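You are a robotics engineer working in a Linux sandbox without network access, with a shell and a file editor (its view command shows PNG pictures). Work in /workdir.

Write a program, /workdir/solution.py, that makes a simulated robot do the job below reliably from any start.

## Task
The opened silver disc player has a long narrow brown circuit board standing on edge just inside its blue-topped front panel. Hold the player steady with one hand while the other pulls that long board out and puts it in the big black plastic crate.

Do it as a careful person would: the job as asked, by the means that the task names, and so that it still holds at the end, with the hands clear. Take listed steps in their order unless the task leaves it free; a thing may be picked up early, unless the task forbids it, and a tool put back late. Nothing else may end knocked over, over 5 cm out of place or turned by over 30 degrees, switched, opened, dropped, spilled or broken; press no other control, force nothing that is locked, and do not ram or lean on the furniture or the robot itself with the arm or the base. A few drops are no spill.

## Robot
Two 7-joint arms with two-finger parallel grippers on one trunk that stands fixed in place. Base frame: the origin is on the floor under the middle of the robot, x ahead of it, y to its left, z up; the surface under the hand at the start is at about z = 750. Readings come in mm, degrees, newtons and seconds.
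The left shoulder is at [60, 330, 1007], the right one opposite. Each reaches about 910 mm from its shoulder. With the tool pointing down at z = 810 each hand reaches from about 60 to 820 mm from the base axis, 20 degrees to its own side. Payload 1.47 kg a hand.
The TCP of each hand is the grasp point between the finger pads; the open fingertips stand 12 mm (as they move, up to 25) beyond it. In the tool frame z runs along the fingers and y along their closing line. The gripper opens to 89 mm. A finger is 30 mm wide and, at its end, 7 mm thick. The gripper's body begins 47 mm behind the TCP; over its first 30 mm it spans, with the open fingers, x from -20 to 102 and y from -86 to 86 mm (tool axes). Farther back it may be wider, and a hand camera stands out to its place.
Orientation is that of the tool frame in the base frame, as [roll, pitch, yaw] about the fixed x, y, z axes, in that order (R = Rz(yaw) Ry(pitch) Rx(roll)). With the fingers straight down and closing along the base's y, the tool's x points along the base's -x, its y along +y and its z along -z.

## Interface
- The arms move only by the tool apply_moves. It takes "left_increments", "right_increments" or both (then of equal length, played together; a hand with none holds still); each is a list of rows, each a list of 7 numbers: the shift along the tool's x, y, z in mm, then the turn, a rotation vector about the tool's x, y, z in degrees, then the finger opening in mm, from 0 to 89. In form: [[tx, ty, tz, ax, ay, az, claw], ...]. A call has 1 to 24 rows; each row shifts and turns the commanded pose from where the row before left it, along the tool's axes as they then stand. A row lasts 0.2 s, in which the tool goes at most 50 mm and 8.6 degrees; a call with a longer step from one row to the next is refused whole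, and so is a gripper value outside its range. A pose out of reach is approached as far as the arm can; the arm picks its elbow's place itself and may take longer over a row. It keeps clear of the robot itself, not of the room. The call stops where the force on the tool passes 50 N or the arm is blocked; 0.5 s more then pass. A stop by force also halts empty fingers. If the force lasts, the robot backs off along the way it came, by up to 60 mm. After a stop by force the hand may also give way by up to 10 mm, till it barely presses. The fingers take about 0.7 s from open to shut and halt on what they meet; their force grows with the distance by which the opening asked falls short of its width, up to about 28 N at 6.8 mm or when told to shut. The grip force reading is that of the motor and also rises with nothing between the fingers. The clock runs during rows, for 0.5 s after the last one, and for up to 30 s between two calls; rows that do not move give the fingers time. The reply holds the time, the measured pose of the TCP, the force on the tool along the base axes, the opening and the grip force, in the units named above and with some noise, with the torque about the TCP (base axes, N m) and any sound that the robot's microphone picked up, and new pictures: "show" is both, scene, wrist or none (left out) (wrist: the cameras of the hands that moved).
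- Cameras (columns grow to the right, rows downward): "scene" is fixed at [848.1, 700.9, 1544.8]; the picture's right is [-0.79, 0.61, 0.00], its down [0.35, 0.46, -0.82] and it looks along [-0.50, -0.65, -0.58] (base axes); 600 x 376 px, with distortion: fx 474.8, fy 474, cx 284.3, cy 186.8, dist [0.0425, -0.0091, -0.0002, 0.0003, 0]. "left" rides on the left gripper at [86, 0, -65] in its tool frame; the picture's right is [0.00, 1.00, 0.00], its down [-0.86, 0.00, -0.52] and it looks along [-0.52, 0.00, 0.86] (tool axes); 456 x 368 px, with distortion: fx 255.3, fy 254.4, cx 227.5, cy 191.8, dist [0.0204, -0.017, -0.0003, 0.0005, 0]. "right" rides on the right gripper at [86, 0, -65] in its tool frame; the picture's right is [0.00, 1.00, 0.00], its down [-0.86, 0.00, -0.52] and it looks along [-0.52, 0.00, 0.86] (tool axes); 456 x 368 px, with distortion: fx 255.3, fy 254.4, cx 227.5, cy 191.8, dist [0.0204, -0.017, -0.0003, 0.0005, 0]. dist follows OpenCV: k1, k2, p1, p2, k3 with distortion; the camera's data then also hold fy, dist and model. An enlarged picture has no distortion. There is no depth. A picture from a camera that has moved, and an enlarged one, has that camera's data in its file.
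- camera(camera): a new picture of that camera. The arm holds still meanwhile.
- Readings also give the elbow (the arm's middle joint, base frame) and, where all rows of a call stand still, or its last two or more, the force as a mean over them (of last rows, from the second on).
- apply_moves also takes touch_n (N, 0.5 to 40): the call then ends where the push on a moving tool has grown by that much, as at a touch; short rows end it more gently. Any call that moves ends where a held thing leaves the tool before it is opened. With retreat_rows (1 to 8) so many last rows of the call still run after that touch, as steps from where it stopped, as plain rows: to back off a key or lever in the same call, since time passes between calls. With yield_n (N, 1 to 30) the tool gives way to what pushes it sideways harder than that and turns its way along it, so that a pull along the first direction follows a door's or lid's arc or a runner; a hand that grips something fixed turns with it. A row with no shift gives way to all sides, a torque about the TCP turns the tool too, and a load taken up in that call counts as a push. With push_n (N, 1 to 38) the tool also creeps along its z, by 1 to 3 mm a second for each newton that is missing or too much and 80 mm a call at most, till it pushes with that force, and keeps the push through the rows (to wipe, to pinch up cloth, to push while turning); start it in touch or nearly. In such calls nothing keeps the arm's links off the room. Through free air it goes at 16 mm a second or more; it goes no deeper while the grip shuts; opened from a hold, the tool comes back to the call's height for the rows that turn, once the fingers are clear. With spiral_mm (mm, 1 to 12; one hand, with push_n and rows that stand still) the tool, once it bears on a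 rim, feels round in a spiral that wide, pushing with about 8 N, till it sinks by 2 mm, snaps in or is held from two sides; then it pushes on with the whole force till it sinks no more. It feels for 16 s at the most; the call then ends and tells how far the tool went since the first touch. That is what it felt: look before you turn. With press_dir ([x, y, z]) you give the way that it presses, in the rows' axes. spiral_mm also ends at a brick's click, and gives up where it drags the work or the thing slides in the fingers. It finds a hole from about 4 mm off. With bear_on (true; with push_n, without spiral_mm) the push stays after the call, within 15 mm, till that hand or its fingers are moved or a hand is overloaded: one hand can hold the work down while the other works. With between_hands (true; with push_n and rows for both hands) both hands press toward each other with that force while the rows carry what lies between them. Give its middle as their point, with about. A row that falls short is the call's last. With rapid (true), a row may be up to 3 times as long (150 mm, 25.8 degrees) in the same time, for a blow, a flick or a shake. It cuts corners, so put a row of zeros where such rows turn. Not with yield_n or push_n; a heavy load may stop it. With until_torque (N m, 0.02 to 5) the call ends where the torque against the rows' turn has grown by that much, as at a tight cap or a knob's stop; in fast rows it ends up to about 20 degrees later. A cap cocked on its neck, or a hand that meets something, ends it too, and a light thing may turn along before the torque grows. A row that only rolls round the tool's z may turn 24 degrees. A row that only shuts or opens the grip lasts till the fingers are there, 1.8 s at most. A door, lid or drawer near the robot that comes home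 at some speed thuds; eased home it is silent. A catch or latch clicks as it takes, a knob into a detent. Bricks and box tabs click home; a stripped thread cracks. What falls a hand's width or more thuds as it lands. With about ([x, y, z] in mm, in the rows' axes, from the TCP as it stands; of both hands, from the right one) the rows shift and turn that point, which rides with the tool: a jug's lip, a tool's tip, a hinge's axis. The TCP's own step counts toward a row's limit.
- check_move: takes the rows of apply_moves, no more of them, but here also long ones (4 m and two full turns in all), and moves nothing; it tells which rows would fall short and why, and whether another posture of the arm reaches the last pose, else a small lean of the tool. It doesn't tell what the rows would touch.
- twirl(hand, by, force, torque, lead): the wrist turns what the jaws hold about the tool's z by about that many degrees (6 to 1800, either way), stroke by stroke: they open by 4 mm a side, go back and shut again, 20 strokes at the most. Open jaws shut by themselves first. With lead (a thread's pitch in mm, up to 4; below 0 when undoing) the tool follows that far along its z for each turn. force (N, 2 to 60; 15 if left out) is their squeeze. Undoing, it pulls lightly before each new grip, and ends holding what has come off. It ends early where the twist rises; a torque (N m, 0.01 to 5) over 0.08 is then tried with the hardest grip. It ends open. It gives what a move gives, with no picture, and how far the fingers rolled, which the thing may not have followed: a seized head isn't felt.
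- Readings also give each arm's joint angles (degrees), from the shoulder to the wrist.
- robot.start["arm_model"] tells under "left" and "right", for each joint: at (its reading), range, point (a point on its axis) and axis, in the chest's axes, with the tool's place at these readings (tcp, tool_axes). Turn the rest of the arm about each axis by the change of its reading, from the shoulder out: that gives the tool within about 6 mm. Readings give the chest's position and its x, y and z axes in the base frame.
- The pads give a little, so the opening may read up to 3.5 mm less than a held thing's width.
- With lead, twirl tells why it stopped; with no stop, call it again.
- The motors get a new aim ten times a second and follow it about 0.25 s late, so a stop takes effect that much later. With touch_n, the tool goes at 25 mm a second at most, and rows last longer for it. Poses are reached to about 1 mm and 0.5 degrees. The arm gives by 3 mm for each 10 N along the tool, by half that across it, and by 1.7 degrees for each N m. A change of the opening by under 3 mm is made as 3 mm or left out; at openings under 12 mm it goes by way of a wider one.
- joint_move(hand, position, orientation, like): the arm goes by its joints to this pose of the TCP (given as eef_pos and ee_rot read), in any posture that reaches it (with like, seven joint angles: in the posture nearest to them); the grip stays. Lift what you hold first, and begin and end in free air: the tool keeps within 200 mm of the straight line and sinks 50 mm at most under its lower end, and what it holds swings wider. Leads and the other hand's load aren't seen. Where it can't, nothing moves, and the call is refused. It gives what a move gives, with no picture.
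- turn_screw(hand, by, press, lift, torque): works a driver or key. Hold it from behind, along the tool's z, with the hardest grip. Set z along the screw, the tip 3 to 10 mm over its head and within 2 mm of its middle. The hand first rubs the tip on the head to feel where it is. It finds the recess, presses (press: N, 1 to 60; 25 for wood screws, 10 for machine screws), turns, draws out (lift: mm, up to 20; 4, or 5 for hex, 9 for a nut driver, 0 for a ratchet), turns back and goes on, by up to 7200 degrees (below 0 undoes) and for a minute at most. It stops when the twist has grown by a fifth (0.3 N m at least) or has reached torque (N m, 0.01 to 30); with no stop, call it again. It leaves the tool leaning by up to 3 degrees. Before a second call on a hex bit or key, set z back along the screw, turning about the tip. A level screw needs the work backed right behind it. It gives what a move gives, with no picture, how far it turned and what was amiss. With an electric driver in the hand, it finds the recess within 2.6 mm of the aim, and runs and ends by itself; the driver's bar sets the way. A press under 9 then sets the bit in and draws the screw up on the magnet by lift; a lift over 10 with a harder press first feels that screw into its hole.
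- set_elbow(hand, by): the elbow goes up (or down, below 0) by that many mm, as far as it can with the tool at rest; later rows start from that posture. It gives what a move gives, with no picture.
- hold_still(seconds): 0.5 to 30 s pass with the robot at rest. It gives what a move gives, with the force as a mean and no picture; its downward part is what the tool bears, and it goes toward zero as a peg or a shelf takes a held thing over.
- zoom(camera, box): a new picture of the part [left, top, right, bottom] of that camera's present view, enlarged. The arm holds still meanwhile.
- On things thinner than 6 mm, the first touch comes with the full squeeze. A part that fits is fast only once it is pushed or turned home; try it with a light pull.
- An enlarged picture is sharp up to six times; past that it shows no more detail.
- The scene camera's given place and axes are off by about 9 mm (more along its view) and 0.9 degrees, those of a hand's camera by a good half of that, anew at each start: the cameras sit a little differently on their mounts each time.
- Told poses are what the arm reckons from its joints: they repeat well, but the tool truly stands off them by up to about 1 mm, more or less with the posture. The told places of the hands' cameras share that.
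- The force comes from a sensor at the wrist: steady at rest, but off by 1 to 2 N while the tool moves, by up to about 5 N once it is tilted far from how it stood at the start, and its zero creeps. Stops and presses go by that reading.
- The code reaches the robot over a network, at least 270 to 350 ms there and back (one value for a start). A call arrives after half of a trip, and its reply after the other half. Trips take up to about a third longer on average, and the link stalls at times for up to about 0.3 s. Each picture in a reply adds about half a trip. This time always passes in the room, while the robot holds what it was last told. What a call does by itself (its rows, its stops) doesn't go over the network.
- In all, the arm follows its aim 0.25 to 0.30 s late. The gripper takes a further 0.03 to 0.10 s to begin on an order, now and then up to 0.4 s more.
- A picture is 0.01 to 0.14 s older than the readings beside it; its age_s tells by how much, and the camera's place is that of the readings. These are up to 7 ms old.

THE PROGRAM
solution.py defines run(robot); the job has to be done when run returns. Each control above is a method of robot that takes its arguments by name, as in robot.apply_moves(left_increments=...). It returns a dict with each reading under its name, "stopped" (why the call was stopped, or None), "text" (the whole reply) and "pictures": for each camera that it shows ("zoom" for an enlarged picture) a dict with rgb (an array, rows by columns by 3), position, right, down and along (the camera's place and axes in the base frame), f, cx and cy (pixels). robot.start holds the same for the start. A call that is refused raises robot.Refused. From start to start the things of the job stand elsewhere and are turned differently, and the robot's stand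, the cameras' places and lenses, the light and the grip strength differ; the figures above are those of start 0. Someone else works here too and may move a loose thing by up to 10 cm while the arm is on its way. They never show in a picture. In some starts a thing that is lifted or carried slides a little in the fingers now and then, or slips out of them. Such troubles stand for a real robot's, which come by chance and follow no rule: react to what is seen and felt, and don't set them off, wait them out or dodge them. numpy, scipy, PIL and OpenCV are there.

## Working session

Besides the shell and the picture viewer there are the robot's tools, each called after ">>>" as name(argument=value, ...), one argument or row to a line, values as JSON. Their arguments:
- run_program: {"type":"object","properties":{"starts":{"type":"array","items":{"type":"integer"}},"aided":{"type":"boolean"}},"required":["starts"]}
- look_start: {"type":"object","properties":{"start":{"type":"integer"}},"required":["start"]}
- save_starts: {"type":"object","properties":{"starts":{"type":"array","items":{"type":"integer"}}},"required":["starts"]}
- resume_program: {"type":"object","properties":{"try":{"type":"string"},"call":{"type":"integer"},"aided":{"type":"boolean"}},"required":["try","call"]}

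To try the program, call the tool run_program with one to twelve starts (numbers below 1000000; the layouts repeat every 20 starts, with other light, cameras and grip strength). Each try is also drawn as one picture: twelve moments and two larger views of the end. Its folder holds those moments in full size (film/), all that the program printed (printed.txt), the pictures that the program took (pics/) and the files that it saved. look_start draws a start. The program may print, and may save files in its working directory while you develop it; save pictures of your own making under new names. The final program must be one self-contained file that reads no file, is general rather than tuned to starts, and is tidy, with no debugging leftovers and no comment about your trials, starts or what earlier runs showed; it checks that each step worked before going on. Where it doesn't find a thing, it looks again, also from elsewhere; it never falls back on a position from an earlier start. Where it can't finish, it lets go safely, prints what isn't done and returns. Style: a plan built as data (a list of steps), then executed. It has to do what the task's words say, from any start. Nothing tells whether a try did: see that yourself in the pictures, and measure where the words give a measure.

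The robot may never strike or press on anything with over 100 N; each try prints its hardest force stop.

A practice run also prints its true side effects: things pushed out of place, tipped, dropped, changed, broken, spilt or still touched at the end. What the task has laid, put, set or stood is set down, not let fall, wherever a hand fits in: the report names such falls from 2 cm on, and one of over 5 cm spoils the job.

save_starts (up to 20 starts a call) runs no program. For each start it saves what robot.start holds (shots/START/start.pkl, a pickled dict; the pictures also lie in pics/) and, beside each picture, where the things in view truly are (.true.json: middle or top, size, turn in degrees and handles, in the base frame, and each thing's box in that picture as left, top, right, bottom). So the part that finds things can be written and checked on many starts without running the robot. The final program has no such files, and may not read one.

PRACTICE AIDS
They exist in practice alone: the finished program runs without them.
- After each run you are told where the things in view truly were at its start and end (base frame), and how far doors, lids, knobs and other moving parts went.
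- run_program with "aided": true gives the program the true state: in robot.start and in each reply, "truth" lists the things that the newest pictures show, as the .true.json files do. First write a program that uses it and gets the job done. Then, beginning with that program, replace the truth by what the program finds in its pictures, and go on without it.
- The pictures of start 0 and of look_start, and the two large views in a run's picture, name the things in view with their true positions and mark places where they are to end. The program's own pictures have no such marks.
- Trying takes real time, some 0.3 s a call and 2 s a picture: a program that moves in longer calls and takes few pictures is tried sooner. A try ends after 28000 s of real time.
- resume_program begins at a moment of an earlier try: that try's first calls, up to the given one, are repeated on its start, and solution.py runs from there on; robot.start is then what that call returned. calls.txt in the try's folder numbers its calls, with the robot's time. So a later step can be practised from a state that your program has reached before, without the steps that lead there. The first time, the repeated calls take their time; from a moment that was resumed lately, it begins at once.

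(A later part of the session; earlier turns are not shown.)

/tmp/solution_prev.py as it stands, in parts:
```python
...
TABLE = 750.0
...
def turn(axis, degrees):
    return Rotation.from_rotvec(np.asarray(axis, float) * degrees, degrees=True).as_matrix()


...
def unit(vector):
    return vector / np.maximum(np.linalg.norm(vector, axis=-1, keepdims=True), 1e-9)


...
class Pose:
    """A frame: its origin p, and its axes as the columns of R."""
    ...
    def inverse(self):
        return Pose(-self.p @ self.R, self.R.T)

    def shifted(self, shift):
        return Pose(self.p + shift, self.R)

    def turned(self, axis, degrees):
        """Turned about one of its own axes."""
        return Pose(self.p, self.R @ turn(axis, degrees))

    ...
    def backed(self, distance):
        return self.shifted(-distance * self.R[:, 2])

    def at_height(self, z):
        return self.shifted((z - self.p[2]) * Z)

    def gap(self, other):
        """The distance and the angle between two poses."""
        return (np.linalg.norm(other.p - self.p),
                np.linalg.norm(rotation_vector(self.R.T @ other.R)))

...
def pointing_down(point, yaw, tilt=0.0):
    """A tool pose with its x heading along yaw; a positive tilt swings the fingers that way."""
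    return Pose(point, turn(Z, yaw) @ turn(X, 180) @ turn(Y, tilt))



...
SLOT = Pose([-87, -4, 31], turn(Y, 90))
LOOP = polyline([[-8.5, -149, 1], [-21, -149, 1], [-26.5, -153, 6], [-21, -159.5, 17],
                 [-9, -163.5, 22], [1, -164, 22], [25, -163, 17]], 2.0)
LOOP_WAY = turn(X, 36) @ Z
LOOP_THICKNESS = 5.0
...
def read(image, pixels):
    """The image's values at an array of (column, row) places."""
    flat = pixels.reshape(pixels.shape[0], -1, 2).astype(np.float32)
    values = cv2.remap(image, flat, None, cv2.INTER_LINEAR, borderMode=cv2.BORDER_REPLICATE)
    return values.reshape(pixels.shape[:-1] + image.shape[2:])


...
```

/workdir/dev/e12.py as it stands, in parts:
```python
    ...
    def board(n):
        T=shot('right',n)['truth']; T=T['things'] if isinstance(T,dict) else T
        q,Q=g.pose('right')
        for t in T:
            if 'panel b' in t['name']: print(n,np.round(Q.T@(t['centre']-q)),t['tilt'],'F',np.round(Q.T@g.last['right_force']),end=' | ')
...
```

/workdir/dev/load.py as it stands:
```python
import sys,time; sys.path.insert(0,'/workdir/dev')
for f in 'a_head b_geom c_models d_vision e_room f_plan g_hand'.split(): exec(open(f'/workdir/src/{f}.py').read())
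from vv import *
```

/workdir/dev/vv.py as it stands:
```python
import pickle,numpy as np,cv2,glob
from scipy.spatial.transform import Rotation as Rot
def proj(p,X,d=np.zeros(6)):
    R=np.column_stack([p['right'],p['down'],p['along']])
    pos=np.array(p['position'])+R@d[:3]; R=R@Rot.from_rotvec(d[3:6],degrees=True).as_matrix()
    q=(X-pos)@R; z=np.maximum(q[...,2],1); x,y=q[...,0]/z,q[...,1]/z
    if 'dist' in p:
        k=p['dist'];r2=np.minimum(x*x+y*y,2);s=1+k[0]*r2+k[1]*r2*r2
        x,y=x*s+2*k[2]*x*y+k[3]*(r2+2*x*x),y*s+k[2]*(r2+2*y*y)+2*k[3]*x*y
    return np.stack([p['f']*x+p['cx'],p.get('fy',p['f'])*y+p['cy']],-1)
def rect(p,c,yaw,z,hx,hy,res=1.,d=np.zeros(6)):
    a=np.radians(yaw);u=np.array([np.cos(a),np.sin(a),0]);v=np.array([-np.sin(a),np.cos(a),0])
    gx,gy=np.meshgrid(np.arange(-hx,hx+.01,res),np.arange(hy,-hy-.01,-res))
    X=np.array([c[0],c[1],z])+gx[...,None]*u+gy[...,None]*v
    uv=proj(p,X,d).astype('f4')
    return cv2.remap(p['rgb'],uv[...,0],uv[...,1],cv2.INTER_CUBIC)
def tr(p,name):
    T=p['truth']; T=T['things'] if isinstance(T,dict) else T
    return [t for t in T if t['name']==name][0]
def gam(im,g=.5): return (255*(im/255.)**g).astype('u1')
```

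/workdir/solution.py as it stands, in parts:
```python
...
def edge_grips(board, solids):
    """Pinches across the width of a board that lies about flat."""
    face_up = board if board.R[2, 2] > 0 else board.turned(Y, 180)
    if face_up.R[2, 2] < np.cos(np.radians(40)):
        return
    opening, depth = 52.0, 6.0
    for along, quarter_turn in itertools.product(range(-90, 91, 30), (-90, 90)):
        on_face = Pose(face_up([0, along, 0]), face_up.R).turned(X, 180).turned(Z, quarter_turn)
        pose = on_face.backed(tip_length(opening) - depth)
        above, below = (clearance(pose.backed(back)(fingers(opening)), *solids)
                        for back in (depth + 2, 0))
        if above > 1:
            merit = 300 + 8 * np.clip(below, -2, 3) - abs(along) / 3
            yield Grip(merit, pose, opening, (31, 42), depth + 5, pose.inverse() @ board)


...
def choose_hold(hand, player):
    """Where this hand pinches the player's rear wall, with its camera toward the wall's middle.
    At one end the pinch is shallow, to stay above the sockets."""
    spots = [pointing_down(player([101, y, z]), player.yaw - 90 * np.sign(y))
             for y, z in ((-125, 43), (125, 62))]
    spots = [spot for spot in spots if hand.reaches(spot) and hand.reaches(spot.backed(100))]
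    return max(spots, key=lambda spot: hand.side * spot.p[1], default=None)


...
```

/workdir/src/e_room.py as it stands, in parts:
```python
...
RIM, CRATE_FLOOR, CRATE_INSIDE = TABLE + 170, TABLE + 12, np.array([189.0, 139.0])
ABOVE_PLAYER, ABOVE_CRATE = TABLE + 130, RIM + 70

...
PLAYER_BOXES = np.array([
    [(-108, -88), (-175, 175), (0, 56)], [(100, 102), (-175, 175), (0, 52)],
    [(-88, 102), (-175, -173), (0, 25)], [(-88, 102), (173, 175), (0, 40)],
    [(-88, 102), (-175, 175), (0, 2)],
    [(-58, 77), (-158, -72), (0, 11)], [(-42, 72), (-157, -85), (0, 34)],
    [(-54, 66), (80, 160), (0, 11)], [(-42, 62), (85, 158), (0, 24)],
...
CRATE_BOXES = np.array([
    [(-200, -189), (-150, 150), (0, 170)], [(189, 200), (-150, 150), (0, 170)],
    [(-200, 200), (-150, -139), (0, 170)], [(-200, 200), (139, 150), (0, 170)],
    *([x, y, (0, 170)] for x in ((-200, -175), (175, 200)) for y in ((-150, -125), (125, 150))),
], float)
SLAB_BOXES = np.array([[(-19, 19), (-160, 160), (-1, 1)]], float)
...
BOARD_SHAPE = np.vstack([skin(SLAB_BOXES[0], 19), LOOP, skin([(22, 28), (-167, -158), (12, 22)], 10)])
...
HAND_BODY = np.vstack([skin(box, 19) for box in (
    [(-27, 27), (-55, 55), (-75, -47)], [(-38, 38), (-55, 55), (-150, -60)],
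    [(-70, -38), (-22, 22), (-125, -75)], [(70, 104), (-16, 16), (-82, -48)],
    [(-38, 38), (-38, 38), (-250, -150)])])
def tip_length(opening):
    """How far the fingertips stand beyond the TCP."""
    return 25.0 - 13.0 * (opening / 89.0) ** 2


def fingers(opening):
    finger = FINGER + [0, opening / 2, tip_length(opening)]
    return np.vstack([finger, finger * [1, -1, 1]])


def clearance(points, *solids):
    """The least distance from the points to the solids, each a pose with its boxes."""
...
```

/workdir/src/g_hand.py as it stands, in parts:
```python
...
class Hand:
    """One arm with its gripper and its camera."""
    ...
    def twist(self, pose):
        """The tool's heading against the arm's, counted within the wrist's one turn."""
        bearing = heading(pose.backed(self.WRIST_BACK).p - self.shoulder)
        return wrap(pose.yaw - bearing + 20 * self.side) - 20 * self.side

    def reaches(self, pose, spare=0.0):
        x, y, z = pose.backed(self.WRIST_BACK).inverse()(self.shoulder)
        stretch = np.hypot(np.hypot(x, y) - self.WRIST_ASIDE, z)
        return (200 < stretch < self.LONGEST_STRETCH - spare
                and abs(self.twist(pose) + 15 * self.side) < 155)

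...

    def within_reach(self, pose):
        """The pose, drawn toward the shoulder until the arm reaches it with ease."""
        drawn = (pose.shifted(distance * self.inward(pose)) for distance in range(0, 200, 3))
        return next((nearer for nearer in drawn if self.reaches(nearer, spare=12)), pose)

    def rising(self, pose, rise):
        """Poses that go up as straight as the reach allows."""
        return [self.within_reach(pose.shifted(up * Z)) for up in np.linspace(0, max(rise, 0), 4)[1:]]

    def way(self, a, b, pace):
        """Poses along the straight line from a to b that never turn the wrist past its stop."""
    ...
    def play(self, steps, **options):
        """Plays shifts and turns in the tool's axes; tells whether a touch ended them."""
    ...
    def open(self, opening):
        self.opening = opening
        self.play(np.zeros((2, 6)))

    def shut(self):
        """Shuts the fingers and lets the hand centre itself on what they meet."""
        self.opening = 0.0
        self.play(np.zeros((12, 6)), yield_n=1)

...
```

```bash
cd /workdir && cat > src/f_plan.py <<'E'


# ---------------------------------------------------------------- choosing a grip

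# widths: what the gripper may read when it holds; slack: how far short a touch may stop it;
# gives: whether the hand has to follow what its fingers close on.
Grip = namedtuple("Grip", "merit pose opening widths slack gives in_hand")
ON_LOOP = Pose([-13, -162, 20], np.column_stack([LOOP_WAY, np.cross(X, LOOP_WAY), X]))
MOST_LEAN = 52


def loop_grips(board, solids):
    """Pinches of the wire loop by its flat sides. A board that only leans may also be gripped
    as if it stood upright; the pinch then rolls it up."""
    lean = round(np.degrees(np.arctan2(board.R[2, 2], -board.R[2, 0])))
    wire = board(LOOP)
    for roll, tilt in itertools.product({0, lean if abs(lean) < MOST_LEAN else 0},
                                        (30, 25, 15, *range(5, -315, -10))):
        held = board.turned(Y, roll)
        on_leg = Pose(board(ON_LOOP.p), held.R @ ON_LOOP.R).turned(Y, tilt)
        if on_leg.R[2, 2] > -0.7:
            continue
        choices = []
        for aside, depth in itertools.product(np.arange(-12, 12.1, 1.5), np.arange(5, 20, 2)):
            pose = on_leg.shifted(on_leg.R @ [aside, 0, depth - 25])
            x, y, z = pose.inverse()(wire).T
            cover = np.minimum(15 - np.abs(x), 25 - z)
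            bite = np.clip(cover, 0, 8).sum()
            if bite < 30:
                continue
            between = y[cover > -LOOP_THICKNESS / 2]
            opening = max(14.0, np.ptp(between) + LOOP_THICKNESS + 7)
            pose = pose.shifted(pose.R[:, 1] * (between.min() + between.max()) / 2)
            room = min(clearance(pose(fingers(opening)), *solids, (board, SLAB_BOXES)),
                       clearance(pose(fingers(LOOP_THICKNESS)), (board, SLAB_BOXES)))
            bend = np.sqrt(np.linalg.eigvalsh(np.cov(x[cover > 0], z[cover > 0]))[0] + 1e-9)
            if room > 1 and bend > 1:
                merit = min(bite, 110) + 15 * min(room, 3) - abs(tilt - 25) - opening
                choices.append((merit, pose, opening, wire[cover > 0].mean(axis=0)))
        if choices:
            merit, pose, opening, pivot = max(choices, key=lambda choice: choice[0])
            held = held.shifted(pivot - held(board.inverse()(pivot)))
            for half_turn in (0, 180):
                tool = pose.turned(Z, half_turn)
                yield Grip(merit - half_turn / 10, tool, opening, (2, 7), 5, True,
                           tool.inverse() @ held)


def edge_grips(board, solids):
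    """Pinches across the width of a board that lies about flat."""
    face_up = board if board.R[2, 2] > 0 else board.turned(Y, 180)
    if face_up.R[2, 2] < np.cos(np.radians(45)):
        return
    for along, quarter_turn in itertools.product(range(-120, 121, 30), (-90, 90)):
        on_face = Pose(face_up([0, along, 0]), face_up.R).turned(X, 180).turned(Z, quarter_turn)
        for opening, depth in ((49.0, 6.0), (45.0, 4.0)):
            pose = on_face.backed(tip_length(opening) - depth)
            above, below = (clearance(pose.backed(back)(fingers(opening)), *solids)
                            for back in (depth + 2, 0))
            if above > 1.5:
                merit = 250 + opening + 8 * np.clip(below, -2, 3) - abs(along) / 3
                yield Grip(merit, pose, opening, (33, 41), depth + 4, False,
                           pose.inverse() @ board)
                break


def way_in(hand, pose):
    """Poses that lead from above the crate's rim to just short of a grip."""
    ahead = hand.within_reach(pose.backed(120), spare=0)
    return [hand.within_reach(ahead.at_height(max(ahead.p[2], ABOVE_CRATE))), ahead, pose.backed(45)]


def gets_to(hand, grip, solids):
    """Whether the hand can come down to the grip and go up again without meeting anything."""
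    high, ahead, short = way_in(hand, grip.pose)
    lift = hand.rising(grip.pose, ABOVE_CRATE - grip.pose.p[2])
    if not all(map(hand.reaches, [high, ahead, short, grip.pose, *lift])):
        return False
    open_hand = np.vstack([HAND_BODY, fingers(89)])
    return (all(clearance(pose(open_hand), *solids) > 8 for pose in hand.way(high, ahead, 20))
            and all(clearance(pose(HAND_BODY), *solids) > 4
                    for pose in [*hand.way(ahead, grip.pose, 20), *hand.way(grip.pose, lift[-1], 20)]))


def choose_grip(hands, board, player, crate, missed=()):
    """The hand, the grip and the route by which the board gets to the crate best, or None.
    The first of the hands is preferred, and grips like those that have missed are avoided."""
    solids = (player.pose, PLAYER_BOXES), (crate.pose, CRATE_BOXES)

    def worth(choice):
        hand, grip = choice
        misses = sum(grip.pose.gap(pose)[0] < 40 and grip.pose.R[:, 2] @ pose.R[:, 2] > 0.992
                     for pose in missed)
        return grip.merit - 100 * (hands.index(hand) + misses)

    grips = [*edge_grips(board, solids), *loop_grips(board, solids)]
    choices = [choice for choice in itertools.product(hands, grips) if gets_to(*choice, solids)]
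    for routes, (hand, grip) in itertools.product(ROUTES, sorted(choices, key=worth)[::-1]):
        route = best_route(routes, hand, grip.pose, grip, player, crate)
        if route:
            return hand, grip, route
    return None


def choose_hold(hand, player):
    """Where this hand pinches the player's rear wall, with its camera toward the wall's middle.
    At one end the pinch is shallow, to stay above the sockets."""
    spots = [pointing_down(player([101, y, z]), player.yaw - 90 * np.sign(y))
             for y, z in ((-125, 43), (125, 62))]
    spots = [spot for spot in spots if hand.reaches(spot) and hand.reaches(spot.backed(100))]
    return max(spots, key=lambda spot: hand.side * spot.p[1], default=None)


# ---------------------------------------------------------------- choosing a route

# goal: the thing that takes the board; height: how high the board's lowest point travels;
# stations: the tool's poses over the goal, entering it, inside it and down, in the goal's frame.
Route = namedtuple("Route", "goal height stations")
HEADROOM = 55.0


def layings(board):
    """Orientations with the board's length level: spun about the vertical and rolled a little."""
    along = board.R[:, 1]
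    level = turn(unit(np.cross(Z, along)), np.degrees(np.arcsin(along[2]))) @ board.R
    rolled = [level @ turn(Y, roll) for roll in (-24, -12, 0, 12, 24)]
    return [turn(Z, spin) @ axes for spin in range(-180, 180, 3) for axes in rolled]


def into_crate(hand, board, grip, player, crate):
    """Ways to lay the board on the crate's floor, each with its merit."""
    load = grip.in_hand(BOARD_SHAPE)
    everything = np.vstack([load, fingers(grip.opening)[::5], HAND_BODY])

    def centred(pose, points):
        local = crate.pose.inverse()(pose(points))
        return pose.shifted(crate.pose.R @ ((local.min(0) + local.max(0)) * [-0.5, -0.5, 0]))

    def room(points):
        return clearance(points, (crate.pose, CRATE_BOXES))

    for laid in layings(board):
        down = Pose(crate.pose.p, laid) @ grip.in_hand.inverse()
        down = down.shifted((CRATE_FLOOR - down(everything)[:, 2].min()) * Z)
        sunk = everything[down(everything)[:, 2] < RIM + 15]
        down = centred(down, sunk)
        if not hand.reaches(down) or not within_crate(down(sunk), crate.pose):
            continue
        shifts = [[0, 0, 0]] + [7 * turn(Z, way) @ X for way in range(0, 360, 45)]
        down = max((down.shifted(shift) for shift in shifts), key=lambda pose: room(pose(sunk)))
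        entry = centred(down, load)
        entered = entry.shifted((RIM - entry(load)[:, 2].max()) * Z)
        over = entry.shifted((RIM + HEADROOM - entry(load)[:, 2].min()) * Z)
        stations = [over, entered, down.at_height(entered.p[2] - 25), down]
        least = min(room(pose(everything)) for pose in stations[1:])
        if least > 6:
            yield min(least, 60) + 10 * laid[2, 2], Route(crate, RIM + HEADROOM, stations)


def across_player(hand, board, grip, player, crate):
    """Ways to lay the board face up across the player's walls, where its edges are free
    for a better grip, each with its merit."""
    solids = (player.pose, PLAYER_BOXES), (crate.pose, CRATE_BOXES)
    whole_hand = np.vstack([HAND_BODY, fingers(grip.opening + 10)])
    for laid in layings(board):
        crossing = abs(laid[:, 1] @ player.pose.R[:, 0])
        if laid[2, 2] > 0.8 and crossing > 0.85:
            lying = Pose(player.pose([-4, 0, PLAYER_TOP - TABLE + 19 * abs(laid[2, 0])]), laid)
            down = lying @ grip.in_hand.inverse()
            stations = [down.shifted(up * Z) for up in (HEADROOM, 32, 24, 0)]
            if all(clearance(pose(whole_hand), *solids) > 10 for pose in stations):
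                yield 20 * laid[2, 2] + 20 * crossing, Route(player, PLAYER_TOP + HEADROOM, stations)


ROUTES = (into_crate, across_player)


def way_up(hand, tool, grip, route):
    """Poses that lift the held board to the height at which it travels."""
    return hand.rising(tool, route.height - (tool @ grip.in_hand)(BOARD_SHAPE)[:, 2].min())


def best_route(routes, hand, tool, grip, player, crate):
    """The best of those routes that the hand can follow from the tool's pose, or None."""
    def worth(option):
        merit, route = option
        return merit - 0.04 * abs(hand.twist(route.stations[-1]) - hand.twist(tool))

    moved = np.vstack([grip.in_hand(BOARD_SHAPE), HAND_BODY])
    for _, route in sorted(routes(hand, tool @ grip.in_hand, grip, player, crate), key=worth)[::-1]:
        lift = way_up(hand, tool, grip, route)
        if not all(map(hand.reaches, lift + route.stations)):
            continue
        swept = np.array([pose(moved) for pose in hand.way(lift[-1], route.stations[0], 40)])
        if (swept[:, :len(BOARD_SHAPE), 0].min() > hand.shoulder[0] + 110
                and clearance(np.vstack(swept), (crate.pose, CRATE_BOXES)) > 10):
            frame = route.goal.pose.inverse()
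            return route._replace(stations=[frame @ pose for pose in route.stations])
    return None
E
python - <<'E'
s=open('/workdir/src/e_room.py').read()
s=s.replace("ABOVE_PLAYER, ABOVE_CRATE = TABLE + 130, RIM + 70","PLAYER_TOP, ABOVE_PLAYER, ABOVE_CRATE = TABLE + 56, TABLE + 130, RIM + 70")
s+='''

def within_crate(points, crate, spare=0.0):
    """Whether the points, seen from above, all lie inside the crate's walls."""
    return np.all(np.abs(crate.inverse()(points)[:, :2]) < CRATE_INSIDE + spare)
'''
open('/workdir/src/e_room.py','w').write(s)
s=open('/workdir/src/g_hand.py').read()
s=s.replace('''    def within_reach(self, pose):
        """The pose, drawn toward the shoulder until the arm reaches it with ease."""''','''    def within_reach(self, pose, spare=12.0):
        """The pose, drawn toward the shoulder until the arm reaches it with some to spare."""''').replace("self.reaches(nearer, spare=12)","self.reaches(nearer, spare)")
s=s.replace('''    def shut(self):
        """Shuts the fingers and lets the hand centre itself on what they meet."""
        self.opening = 0.0
        self.play(np.zeros((12, 6)), yield_n=1)''','''    def shut(self, gives):
        """Shuts the fingers; a hand that gives centres itself on what they meet."""
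        self.opening = 0.0
        if gives:
            self.play(np.zeros((12, 6)), yield_n=1)
        else:
            self.play(np.zeros((4, 6)))''')
open('/workdir/src/g_hand.py','w').write(s)
E
cat > dev/t8.py <<'E'
exec(open('/workdir/dev/load.py').read())
from types import SimpleNamespace as NS
np.set_printoptions(precision=0,suppress=True,linewidth=200)
st=pickle.load(open('/workdir/shots/0/start.pkl','rb'))
H={n:Hand(None,n,st) for n in('left','right')}
def stretch(h,pose):
    x,y,z=pose.backed(247).inverse()(h.shoulder); return round(np.hypot(np.hypot(x,y)-76,z))
def show(tag,hs,b,P,C):
    t=time.time(); c=choose_grip(hs,b,P,C)
    if c is None: print(tag,None,round(time.time()-t,1)); return
    h,g,r=c; S=[r.goal.pose@p for p in r.stations]; ib=g.in_hand.inverse()
    z=ib.R[:,2]; a=np.degrees(np.arctan2(z@LOOP_WAY,z@X)); x,y,zz=g.in_hand(LOOP).T; cv=np.minimum(15-abs(x),25-zz)
    info=f'loop tilt{a:.0f} bite{np.clip(cv,0,8).sum():.0f} bend{np.sqrt(np.linalg.eigvalsh(np.cov(x[cv>0],zz[cv>0]))[0]):.1f} roll{(g.pose@g.in_hand).gap(b)[1]:.0f}' if g.gives else f'edge at{ib.p[1]:.0f}'
    ev=np.vstack([g.in_hand(BOARD_SHAPE),fingers(g.opening),HAND_BODY]); L=S[-1]@g.in_hand
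    print(tag,h.name,f'm{g.merit:.0f}',info,f'op{g.opening:.0f} room{clearance(g.pose(fingers(g.opening)),(P.pose,PLAYER_BOXES),(b,SLAB_BOXES)):.1f} st{stretch(h,g.pose)} tw{h.twist(g.pose):.0f}','|','crate' if r.goal is C else 'PLAYER',f'tw{h.twist(S[-1]):.0f} st{stretch(h,S[0])} lean{np.degrees(np.arcsin(L.R[2,2])):.0f}',min(round(clearance(p(ev),(C.pose,CRATE_BOXES))) for p in S),f'{time.time()-t:.0f}s')
def lay(k):
    c=((434,288),(384,188),(384,238))[k]
    return NS(pose=Pose([*c,750],turn(Z,124))),NS(pose=Pose([c[0]+16,c[1]-420.5,750],np.eye(3)))
def B(p,x,y):
    x=unit(np.array(x,float)); y=np.array(y,float); y=unit(y-x*(x@y)); return Pose(p,np.column_stack([x,y,np.cross(x,y)]))
CASES={'slot':SLOT,'17':B([-82,5,27],[.37,-.04,-.93],[0,1,-.04]),'46':B([-70,-4.1,17.2],[.73,0,-.69],[0,1,0]),'65':B([-66.9,-1.3,18.9],[.91,0,-.42],[-.02,1,-.04]),
'flatfront':B([-67,-36.2,18.3],[1,-.01,-.05],[.01,1,-.06]),'flat45':B([-45.2,-34.4,19.2],[.99,-.16,-.01],[.16,.99,-.06]),'propped':B([-143.6,55.8,46],[.51,-.84,.17],[.81,.54,.24]),
'diag':B([-22.1,31.5,38.3],[.87,.43,-.24],[-.41,.9,.12]),'table':B([-168.8,57.5,.9],[.99,-.12,-.01],[.12,.99,0]),'table2':B([-155.3,55.1,1],[.98,-.21,0],[.21,.98,0]),'byPanel':B([-130,10,1],[1,0,0],[0,1,0]),'wall':B([-52.8,24.1,39.8],[1,.02,-.04],[-.02,1,.01])}
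def job(a):
    import io,contextlib
    k,tag=a; P,C=lay(k); o=io.StringIO()
    with contextlib.redirect_stdout(o): show(f'L{k} {tag}',[H['right'],H['left']],P.pose@CASES[tag],P,C)
    return o.getvalue()
if __name__=='__main__':
    import multiprocessing as mp
    with mp.Pool(4) as p: print(''.join(p.map(job,[(k,t) for t in (sys.argv[1:] or CASES) for k in range(3)],1)))
E
nproc; time OMP_NUM_THREADS=1 python dev/t8.py
```

```text
2
L0 slot left m114 loop tilt25 bite99 bend2.1 roll0 op14 room1.9 st481 tw99 | crate tw-48 st444 lean12 17 7s
L1 slot right m114 loop tilt25 bite99 bend2.1 roll0 op14 room1.9 st599 tw46 | crate tw75 st463 lean12 17 8s
L2 slot right m114 loop tilt25 bite99 bend2.1 roll0 op14 room1.9 st634 tw43 | crate tw69 st467 lean12 17 8s
L0 17 left m122 loop tilt25 bite120 bend2.6 roll22 op18 room2.9 st466 tw101 | crate tw-48 st446 lean12 16 13s
L1 17 right m122 loop tilt25 bite120 bend2.6 roll22 op18 room2.9 st581 tw46 | crate tw75 st460 lean12 16 11s
L2 17 right m122 loop tilt25 bite120 bend2.6 roll22 op18 room2.9 st617 tw43 | crate tw69 st465 lean12 16 11s
L0 46 left m73 loop tilt5 bite96 bend1.7 roll47 op22 room2.0 st472 tw90 | crate tw-43 st509 lean12 11 9s
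L1 46 right m70 loop tilt15 bite103 bend1.9 roll47 op21 room1.6 st626 tw43 | crate tw72 st480 lean12 13 10s
L2 46 left m73 loop tilt5 bite96 bend1.7 roll47 op22 room2.0 st427 tw96 | crate tw127 st641 lean-0 9 10s
L0 65 left m38 loop tilt-65 bite97 bend1.2 roll0 op14 room3.6 st598 tw105 | PLAYER tw68 st578 lean89 11 8s
L1 65 left m46 loop tilt-35 bite75 bend1.1 roll0 op14 room3.6 st603 tw109 | PLAYER tw140 st431 lean89 110 9s
L2 65 left m46 loop tilt-35 bite75 bend1.1 roll0 op14 room3.6 st592 tw105 | PLAYER tw139 st415 lean89 118 8s
L0 flatfront left m1 loop tilt-105 bite100 bend1.6 roll0 op14 room4.5 st596 tw119 | PLAYER tw68 st625 lean87 28 7s
L1 flatfront left m20 loop tilt-85 bite99 bend2.0 roll0 op14 room3.4 st590 tw123 | PLAYER tw78 st609 lean87 17 8s
L2 flatfront left m20 loop tilt-85 bite99 bend2.0 roll0 op14 room3.4 st590 tw119 | PLAYER tw74 st582 lean87 17 8s
L0 flat45 right m313 edge at30 op49 room5.0 st623 tw-32 | crate tw-13 st402 lean65 39 7s
L1 flat45 right m313 edge at30 op49 room5.0 st512 tw-30 | crate tw-5 st319 lean65 39 7s
L2 flat45 right m313 edge at30 op49 room5.0 st554 tw-33 | crate tw-12 st345 lean65 39 7s
L0 propped right m323 edge at-0 op49 room5.5 st527 tw-64 | crate tw-55 st388 lean80 38 4s
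L1 propped right m323 edge at-0 op49 room5.5 st425 tw-59 | crate tw-42 st328 lean80 38 5s
L2 propped right m323 edge at-0 op49 room5.5 st456 tw-64 | crate tw-51 st337 lean80 38 5s
L0 diag right m313 edge at30 op49 room5.5 st615 tw-5 | crate tw1 st402 lean88 39 6s
L1 diag right m323 edge at0 op49 room5.5 st532 tw-5 | crate tw12 st358 lean88 39 6s
L2 diag right m323 edge at0 op49 room5.5 st577 tw-7 | crate tw5 st372 lean88 39 6s
L0 table right m314 edge at-0 op49 room1.9 st538 tw-20 | crate tw-6 st428 lean77 38 8s
L1 table right m314 edge at0 op49 room1.9 st432 tw-16 | crate tw3 st351 lean77 38 8s
L2 table right m314 edge at0 op49 room1.9 st467 tw-20 | crate tw-4 st371 lean77 38 8s
L0 table2 right m294 edge at-60 op49 room1.8 st597 tw-24 | crate tw1 st478 leannan 38 7s
L1 table2 right m294 edge at-60 op49 room1.8 st492 tw-20 | crate tw11 st407 leannan 38 7s
L2 table2 right m294 edge at-60 op49 room1.8 st526 tw-24 | crate tw4 st421 leannan 38 7s
L0 byPanel left m-2 loop tilt-105 bite99 bend1.5 roll0 op14 room3.4 st596 tw127 | PLAYER tw69 st617 lean90 24 7s
L1 byPanel left m24 loop tilt-85 bite103 bend2.1 roll0 op14 room3.5 st611 tw130 | PLAYER tw79 st606 lean90 12 8s
L2 byPanel left m24 loop tilt-85 bite103 bend2.1 roll0 op14 room3.5 st606 tw126 | PLAYER tw76 st577 lean90 12 7s
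L0 wall left m24 loop tilt-85 bite103 bend2.1 roll0 op14 room3.5 st599 tw117 | PLAYER tw68 st593 lean88 11 7s
L1 wall left m38 loop tilt-65 bite97 bend1.2 roll0 op14 room3.6 st597 tw119 | PLAYER tw77 st599 lean88 13 7s
L2 wall left m38 loop tilt-65 bite97 bend1.2 roll0 op14 room3.6 st591 tw115 | PLAYER tw73 st567 lean88 13 6s
/workdir/dev/t8.py:15: RuntimeWarning: invalid value encountered in arcsin
  print(tag,h.name,f'm{g.merit:.0f}',info,f'op{g.opening:.0f} room{clearance(g.pose(fingers(g.opening)),(P.pose,PLAYER_BOXES),(b,SLAB_BOXES)):.1f} st{stretch(h,g.pose)} tw{h.twist(g.pose):.0f}','|','crate' if r.goal is C else 'PLAYER',f'tw{h.twist(S[-1]):.0f} st{stretch(h,S[0])} lean{np.degrees(np.arcsin(L.R[2,2])):.0f}',min(round(clearance(p(ev),(C.pose,CRATE_BOXES))) for p in S),f'{time.time()-t:.0f}s')
/workdir/dev/t8.py:15: RuntimeWarning: invalid value encountered in arcsin
  print(tag,h.name,f'm{g.merit:.0f}',info,f'op{g.opening:.0f} room{clearance(g.pose(fingers(g.opening)),(P.pose,PLAYER_BOXES),(b,SLAB_BOXES)):.1f} st{stretch(h,g.pose)} tw{h.twist(g.pose):.0f}','|','crate' if r.goal is C else 'PLAYER',f'tw{h.twist(S[-1]):.0f} st{stretch(h,S[0])} lean{np.degrees(np.arcsin(L.R[2,2])):.0f}',min(round(clearance(p(ev),(C.pose,CRATE_BOXES))) for p in S),f'{time.time()-t:.0f}s')
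/workdir/dev/t8.py:15: RuntimeWarning: invalid value encountered in arcsin
  print(tag,h.name,f'm{g.merit:.0f}',info,f'op{g.opening:.0f} room{clearance(g.pose(fingers(g.opening)),(P.pose,PLAYER_BOXES),(b,SLAB_BOXES)):.1f} st{stretch(h,g.pose)} tw{h.twist(g.pose):.0f}','|','crate' if r.goal is C else 'PLAYER',f'tw{h.twist(S[-1]):.0f} st{stretch(h,S[0])} lean{np.degrees(np.arcsin(L.R[2,2])):.0f}',min(round(clearance(p(ev),(C.pose,CRATE_BOXES))) for p in S),f'{time.time()-t:.0f}s')

real	1m10.999s
user	2m11.526s
sys	0m1.172s
```

```bash
cd /workdir && cat > dev/t10.py <<'E'
__name__='x'; exec(open('/workdir/dev/t8.py').read())
P,C=lay(int(sys.argv[1])); solids=(P.pose,PLAYER_BOXES),(C.pose,CRATE_BOXES)
for tag in sys.argv[2:]:
  b=P.pose@CASES[tag]; t=time.time(); G=list(loop_grips(b,solids))[::2]; print(tag,round(time.time()-t,1))
  for g in G:
    ib=g.in_hand.inverse(); z=ib.R[:,2]; a=np.degrees(np.arctan2(z@LOOP_WAY,z@X)); x,y,zz=g.pose.inverse()(b(LOOP)).T; cv=np.minimum(15-abs(x),25-zz)
    print(f' m{g.merit:.0f} tilt{a:.0f} bite{np.clip(cv,0,8).sum():.0f} bend{np.sqrt(np.linalg.eigvalsh(np.cov(x[cv>0],zz[cv>0]))[0]):.1f} roll{(g.pose@g.in_hand).gap(b)[1]:.0f} op{g.opening:.0f} room{clearance(g.pose(fingers(g.opening)),*solids):.1f},{clearance(g.pose(fingers(g.opening)),(b,SLAB_BOXES)):.1f}',[(n,stretch(h,g.pose),stretch(h,g.pose.backed(45)),gets_to(h,g,solids)) for n,h in H.items()])
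E
python dev/t10.py 2 slot 46 65
```

```text
slot 1.8
 m86 tilt30 bite82 bend2.2 roll0 op14 room1.5,5.5 [('left', 451, 462, True), ('right', 623, 607, True)]
 m114 tilt25 bite99 bend2.1 roll0 op14 room1.9,5.2 [('left', 446, 456, True), ('right', 634, 622, True)]
 m110 tilt15 bite98 bend1.8 roll0 op14 room2.4,5.7 [('left', 437, 445, True), ('right', 663, 657, False)]
 m108 tilt5 bite97 bend1.6 roll0 op14 room3.4,5.6 [('left', 430, 438, True), ('right', 696, 697, False)]
 m92 tilt-5 bite91 bend1.3 roll0 op14 room3.1,5.0 [('left', 427, 434, True), ('right', 732, 739, False)]
 m62 tilt-15 bite81 bend1.2 roll0 op14 room2.3,4.2 [('left', 428, 434, True), ('right', 771, 784, False)]
 m34 tilt-25 bite73 bend1.0 roll0 op14 room1.7,3.3 [('left', 432, 439, True), ('right', 809, 828, False)]
 m2 tilt-45 bite51 bend1.1 roll0 op14 room2.3,3.8 [('left', 450, 461, True), ('right', 882, 911, False)]
46 3.4
 m16 tilt-45 bite69 bend1.2 roll0 op14 room3.4,2.5 [('left', 541, 565, True), ('right', 816, 836, False)]
 m25 tilt-55 bite82 bend1.7 roll0 op14 room2.5,3.7 [('left', 531, 554, True), ('right', 845, 870, False)]
 m-13 tilt-65 bite62 bend1.6 roll0 op14 room1.9,8.0 [('left', 522, 544, True), ('right', 875, 903, False)]
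 m70 tilt15 bite78 bend1.0 roll47 op21 room1.6,6.3 [('left', 432, 441, True), ('right', 662, 656, False)]
 m73 tilt5 bite85 bend1.2 roll47 op22 room2.0,3.2 [('left', 427, 434, True), ('right', 694, 695, False)]
 m61 tilt-5 bite99 bend1.6 roll47 op23 room1.0,1.5 [('left', 423, 430, True), ('right', 729, 737, False)]
 m44 tilt-15 bite90 bend1.5 roll47 op23 room1.1,5.4 [('left', 424, 431, True), ('right', 769, 783, False)]
 m2 tilt-35 bite66 bend1.4 roll47 op23 room1.2,12.6 [('left', 436, 446, True), ('right', 847, 871, False)]
 m13 tilt-45 bite84 bend1.4 roll47 op23 room1.4,11.7 [('left', 447, 457, True), ('right', 881, 910, False)]
65 1.4
 m46 tilt-35 bite75 bend1.1 roll0 op14 room3.9,3.6 [('left', 592, 622, True), ('right', 766, 779, False)]
 m35 tilt-45 bite76 bend1.1 roll0 op14 room6.1,3.4 [('left', 578, 607, True), ('right', 792, 809, False)]
 m31 tilt-55 bite84 bend1.0 roll0 op14 room5.2,3.3 [('left', 561, 588, True), ('right', 817, 838, False)]
 m38 tilt-65 bite97 bend1.2 roll0 op14 room4.2,3.6 [('left', 545, 570, True), ('right', 841, 866, False)]
 m25 tilt-75 bite94 bend1.7 roll0 op14 room3.5,5.9 [('left', 531, 554, True), ('right', 861, 889, False)]
 m17 tilt-85 bite96 bend1.9 roll0 op14 room3.3,5.5 [('left', 511, 532, True), ('right', 880, 910, False)]
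 m11 tilt-95 bite100 bend1.8 roll0 op14 room3.6,4.4 [('left', 492, 511, True), ('right', 897, 929, False)]
```

```bash
cd /workdir && python - <<'E'
s=open('/workdir/src/f_plan.py').read()
a=s.index('def loop_grips'); b=s.index('def way_in')
s=s[:a]+'''def pinched(tool, board):
    """The loop in the tool's frame, and how far inside the pads' outline each point of it lies."""
    wire = tool.inverse()(board(LOOP))
    return wire, np.minimum(15 - np.abs(wire[:, 0]), 25 - wire[:, 2])


def loop_grip(tool, board, rolled, solids):
    """The pinch of the loop near that pose, which turns the board as rolled is turned, or None.
    It is the firmer the more wire it covers and the more that wire bends between the pads."""
    wire, cover = pinched(tool, board)
    if np.clip(cover, 0, 8).sum() < 30:
        return None
    between = wire[cover > -LOOP_THICKNESS / 2, 1]
    opening = max(14.0, np.ptp(between) + LOOP_THICKNESS + 7)
    tool = tool.shifted(tool.R[:, 1] * (between.min() + between.max()) / 2)
    room = min(clearance(tool(fingers(opening)), *solids, (board, SLAB_BOXES)),
               clearance(tool(fingers(LOOP_THICKNESS)), (board, SLAB_BOXES)))
    pivot = LOOP[cover > 0].mean(axis=0)
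    held = rolled.shifted(board(pivot) - rolled(pivot))
    wire, cover = pinched(tool, held)
    bite = np.clip(cover, 0, 8).sum()
    if room < 1 or bite < 30:
        return None
    bend = np.sqrt(abs(np.linalg.eigvalsh(np.cov(wire[cover > 0, ::2].T))[0]))
    merit = min(bite, 110) + 25 * min(bend, 2.2) + 15 * min(room, 3) - opening
    return Grip(merit, tool, opening, (2, 7), 5, True, tool.inverse() @ held)


def loop_grips(board, solids):
    """Pinches of the wire loop by its flat sides. A board that only leans may also be gripped
    as if it stood upright; the pinch then rolls it up."""
    lean = round(np.degrees(np.arctan2(board.R[2, 2], -board.R[2, 0])))
    for roll, tilt in itertools.product({0, lean if abs(lean) < MOST_LEAN else 0},
                                        (30, *range(25, -315, -10))):
        rolled = board.turned(Y, roll)
        on_loop = Pose(board(ON_LOOP.p), rolled.R @ ON_LOOP.R).turned(Y, tilt)
        if on_loop.R[2, 2] > -0.7:
            continue
        grips = [loop_grip(on_loop.shifted(on_loop.R @ [aside, 0, -back]), board, rolled, solids)
                 for aside in np.arange(-12, 12.1, 1.5) for back in range(6, 21, 2)]
        if any(grips):
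            best = max(filter(None, grips), key=lambda grip: grip.merit)
            for half_turn in (0, 180):
                tool = best.pose.turned(Z, half_turn)
                yield best._replace(merit=best.merit - abs(tilt - 25) / 2 - half_turn / 10, pose=tool,
                                    in_hand=tool.inverse() @ best.pose @ best.in_hand)


def edge_grips(board, solids):
    """Pinches across the width of a board that lies about flat, square to it or leaning."""
    face_up = board if board.R[2, 2] > 0 else board.turned(Y, 180)
    if face_up.R[2, 2] < np.cos(np.radians(45)):
        return
    for along, quarter_turn in itertools.product(range(-120, 121, 30), (-90, 90)):
        on_face = Pose(face_up([0, along, 0]), face_up.R).turned(X, 180).turned(Z, quarter_turn)
        grips = []
        for lean, (opening, depth) in itertools.product((0, -15, 15), ((49.0, 6.0), (45.0, 4.0))):
            reach = depth + 19 * abs(np.sin(np.radians(lean)))
            pose = on_face.turned(X, lean).backed(tip_length(opening) - reach)
            above, below = (clearance(pose.backed(back)(fingers(opening)), *solids)
                            for back in (depth + 2, 0))
            free_below = below > 1 and pose(fingers(opening))[:, 2].min() > TABLE
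            if above > 1.5 and (lean == 0 or free_below):
                merit = 300 + opening + 8 * np.clip(below, -2, 3) - abs(lean) - abs(along) / 3
                grips.append(Grip(merit, pose, opening, (33, 41), depth + 4, False,
                                  pose.inverse() @ board))
        yield from sorted(grips, key=lambda grip: grip.merit)[-1:]


'''+s[b:]
open('/workdir/src/f_plan.py','w').write(s)
E
sed -i 's/np.arcsin(L.R\[2,2\])/np.arcsin(L.R[2,2]*.9999)/; s/mp.Pool(4)/mp.Pool(2)/' dev/t8.py
python dev/t10.py 2 46 | cut -c1-130; OMP_NUM_THREADS=1 python dev/t8.py slot 17 46 65 flatfront wall table2
```

```text
46 4.0
 m44 tilt-25 bite38 bend0.4 roll0 op14 room2.3,7.0 [('left', 560, 586, True), ('right', 756, 768, False)]
 m73 tilt-35 bite71 bend1.0 roll0 op14 room1.5,2.1 [('left', 550, 575, True), ('right', 785, 801, False)]
 m82 tilt-45 bite62 bend1.0 roll0 op14 room3.5,3.5 [('left', 541, 565, True), ('right', 817, 837, False)]
 m109 tilt-55 bite82 bend1.7 roll0 op14 room2.5,3.7 [('left', 531, 554, True), ('right', 845, 870, False)]
 m72 tilt-65 bite62 bend1.6 roll0 op14 room1.9,8.0 [('left', 522, 544, True), ('right', 875, 903, False)]
 m155 tilt30 bite39 bend0.7 roll47 op20 room2.6,13.9 [('left', 446, 457, True), ('right', 623, 607, True)]
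 m158 tilt25 bite59 bend0.8 roll47 op21 room1.9,10.4 [('left', 441, 451, True), ('right', 634, 621, True)]
 m148 tilt15 bite78 bend1.0 roll47 op21 room1.6,6.3 [('left', 432, 441, True), ('right', 662, 656, False)]
 m137 tilt5 bite85 bend1.2 roll47 op22 room2.0,3.2 [('left', 427, 434, True), ('right', 694, 695, False)]
 m122 tilt-5 bite99 bend1.6 roll47 op23 room1.0,1.5 [('left', 423, 430, True), ('right', 729, 737, False)]
 m97 tilt-15 bite90 bend1.5 roll47 op23 room1.1,5.4 [('left', 424, 431, True), ('right', 769, 783, False)]
 m61 tilt-35 bite66 bend1.4 roll47 op23 room1.2,12.6 [('left', 436, 446, True), ('right', 847, 871, False)]
 m87 tilt-45 bite60 bend1.0 roll47 op21 room2.0,13.4 [('left', 447, 458, True), ('right', 882, 911, False)]
L0 slot left m166 loop tilt25 bite99 bend2.1 roll0 op14 room1.9 st481 tw99 | crate tw-48 st444 lean12 17 3s
L1 slot right m166 loop tilt25 bite99 bend2.1 roll0 op14 room1.9 st599 tw46 | crate tw75 st463 lean12 17 3s
L2 slot right m166 loop tilt25 bite99 bend2.1 roll0 op14 room1.9 st634 tw43 | crate tw69 st467 lean12 17 3s
L0 17 left m192 loop tilt25 bite111 bend2.4 roll22 op18 room3.1 st467 tw101 | crate tw-48 st446 lean12 17 5s
L1 17 right m192 loop tilt25 bite111 bend2.4 roll22 op18 room3.1 st581 tw46 | crate tw75 st461 lean12 17 5s
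L2 17 right m192 loop tilt25 bite111 bend2.4 roll22 op18 room3.1 st616 tw43 | crate tw69 st465 lean12 17 5s
L0 46 left m158 loop tilt25 bite99 bend2.1 roll47 op21 room1.9 st477 tw99 | crate tw-48 st446 lean12 17 5s
L1 46 right m158 loop tilt25 bite99 bend2.1 roll47 op21 room1.9 st599 tw45 | crate tw76 st462 lean12 17 5s
L2 46 right m158 loop tilt25 bite99 bend2.1 roll47 op21 room1.9 st634 tw42 | crate tw69 st466 lean12 17 5s
L0 65 left m120 loop tilt-85 bite96 bend1.9 roll0 op14 room3.3 st570 tw109 | PLAYER tw70 st600 lean89 18 4s
L1 65 left m120 loop tilt-85 bite96 bend1.9 roll0 op14 room3.3 st505 tw118 | PLAYER tw80 st610 lean89 18 4s
L2 65 left m120 loop tilt-85 bite96 bend1.9 roll0 op14 room3.3 st511 tw113 | PLAYER tw76 st582 lean89 18 4s
L0 flatfront left m105 loop tilt-105 bite100 bend1.6 roll0 op14 room4.5 st596 tw119 | PLAYER tw68 st625 lean87 28 4s
L1 flatfront left m125 loop tilt-85 bite99 bend2.0 roll0 op14 room3.4 st590 tw123 | PLAYER tw78 st609 lean87 17 4s
L2 flatfront left m125 loop tilt-85 bite99 bend2.0 roll0 op14 room3.4 st590 tw119 | PLAYER tw74 st582 lean87 17 4s
L0 wall left m310 edge at-90 op45 room1.2 st341 tw33 | crate tw72 st578 lean80 27 3s
L1 wall right m310 edge at-90 op45 room1.2 st609 tw157 | crate tw139 st426 lean80 35 3s
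L2 wall left m310 edge at-90 op45 room1.2 st292 tw-140 | crate tw-105 st582 lean80 36 4s
L0 table2 right m349 edge at-60 op45 room3.5 st597 tw-24 | crate tw1 st479 lean89 38 4s
L1 table2 right m349 edge at-60 op45 room3.5 st492 tw-20 | crate tw11 st408 lean89 38 4s
L2 table2 right m349 edge at-60 op45 room3.5 st526 tw-24 | crate tw4 st423 lean89 38 4s
```

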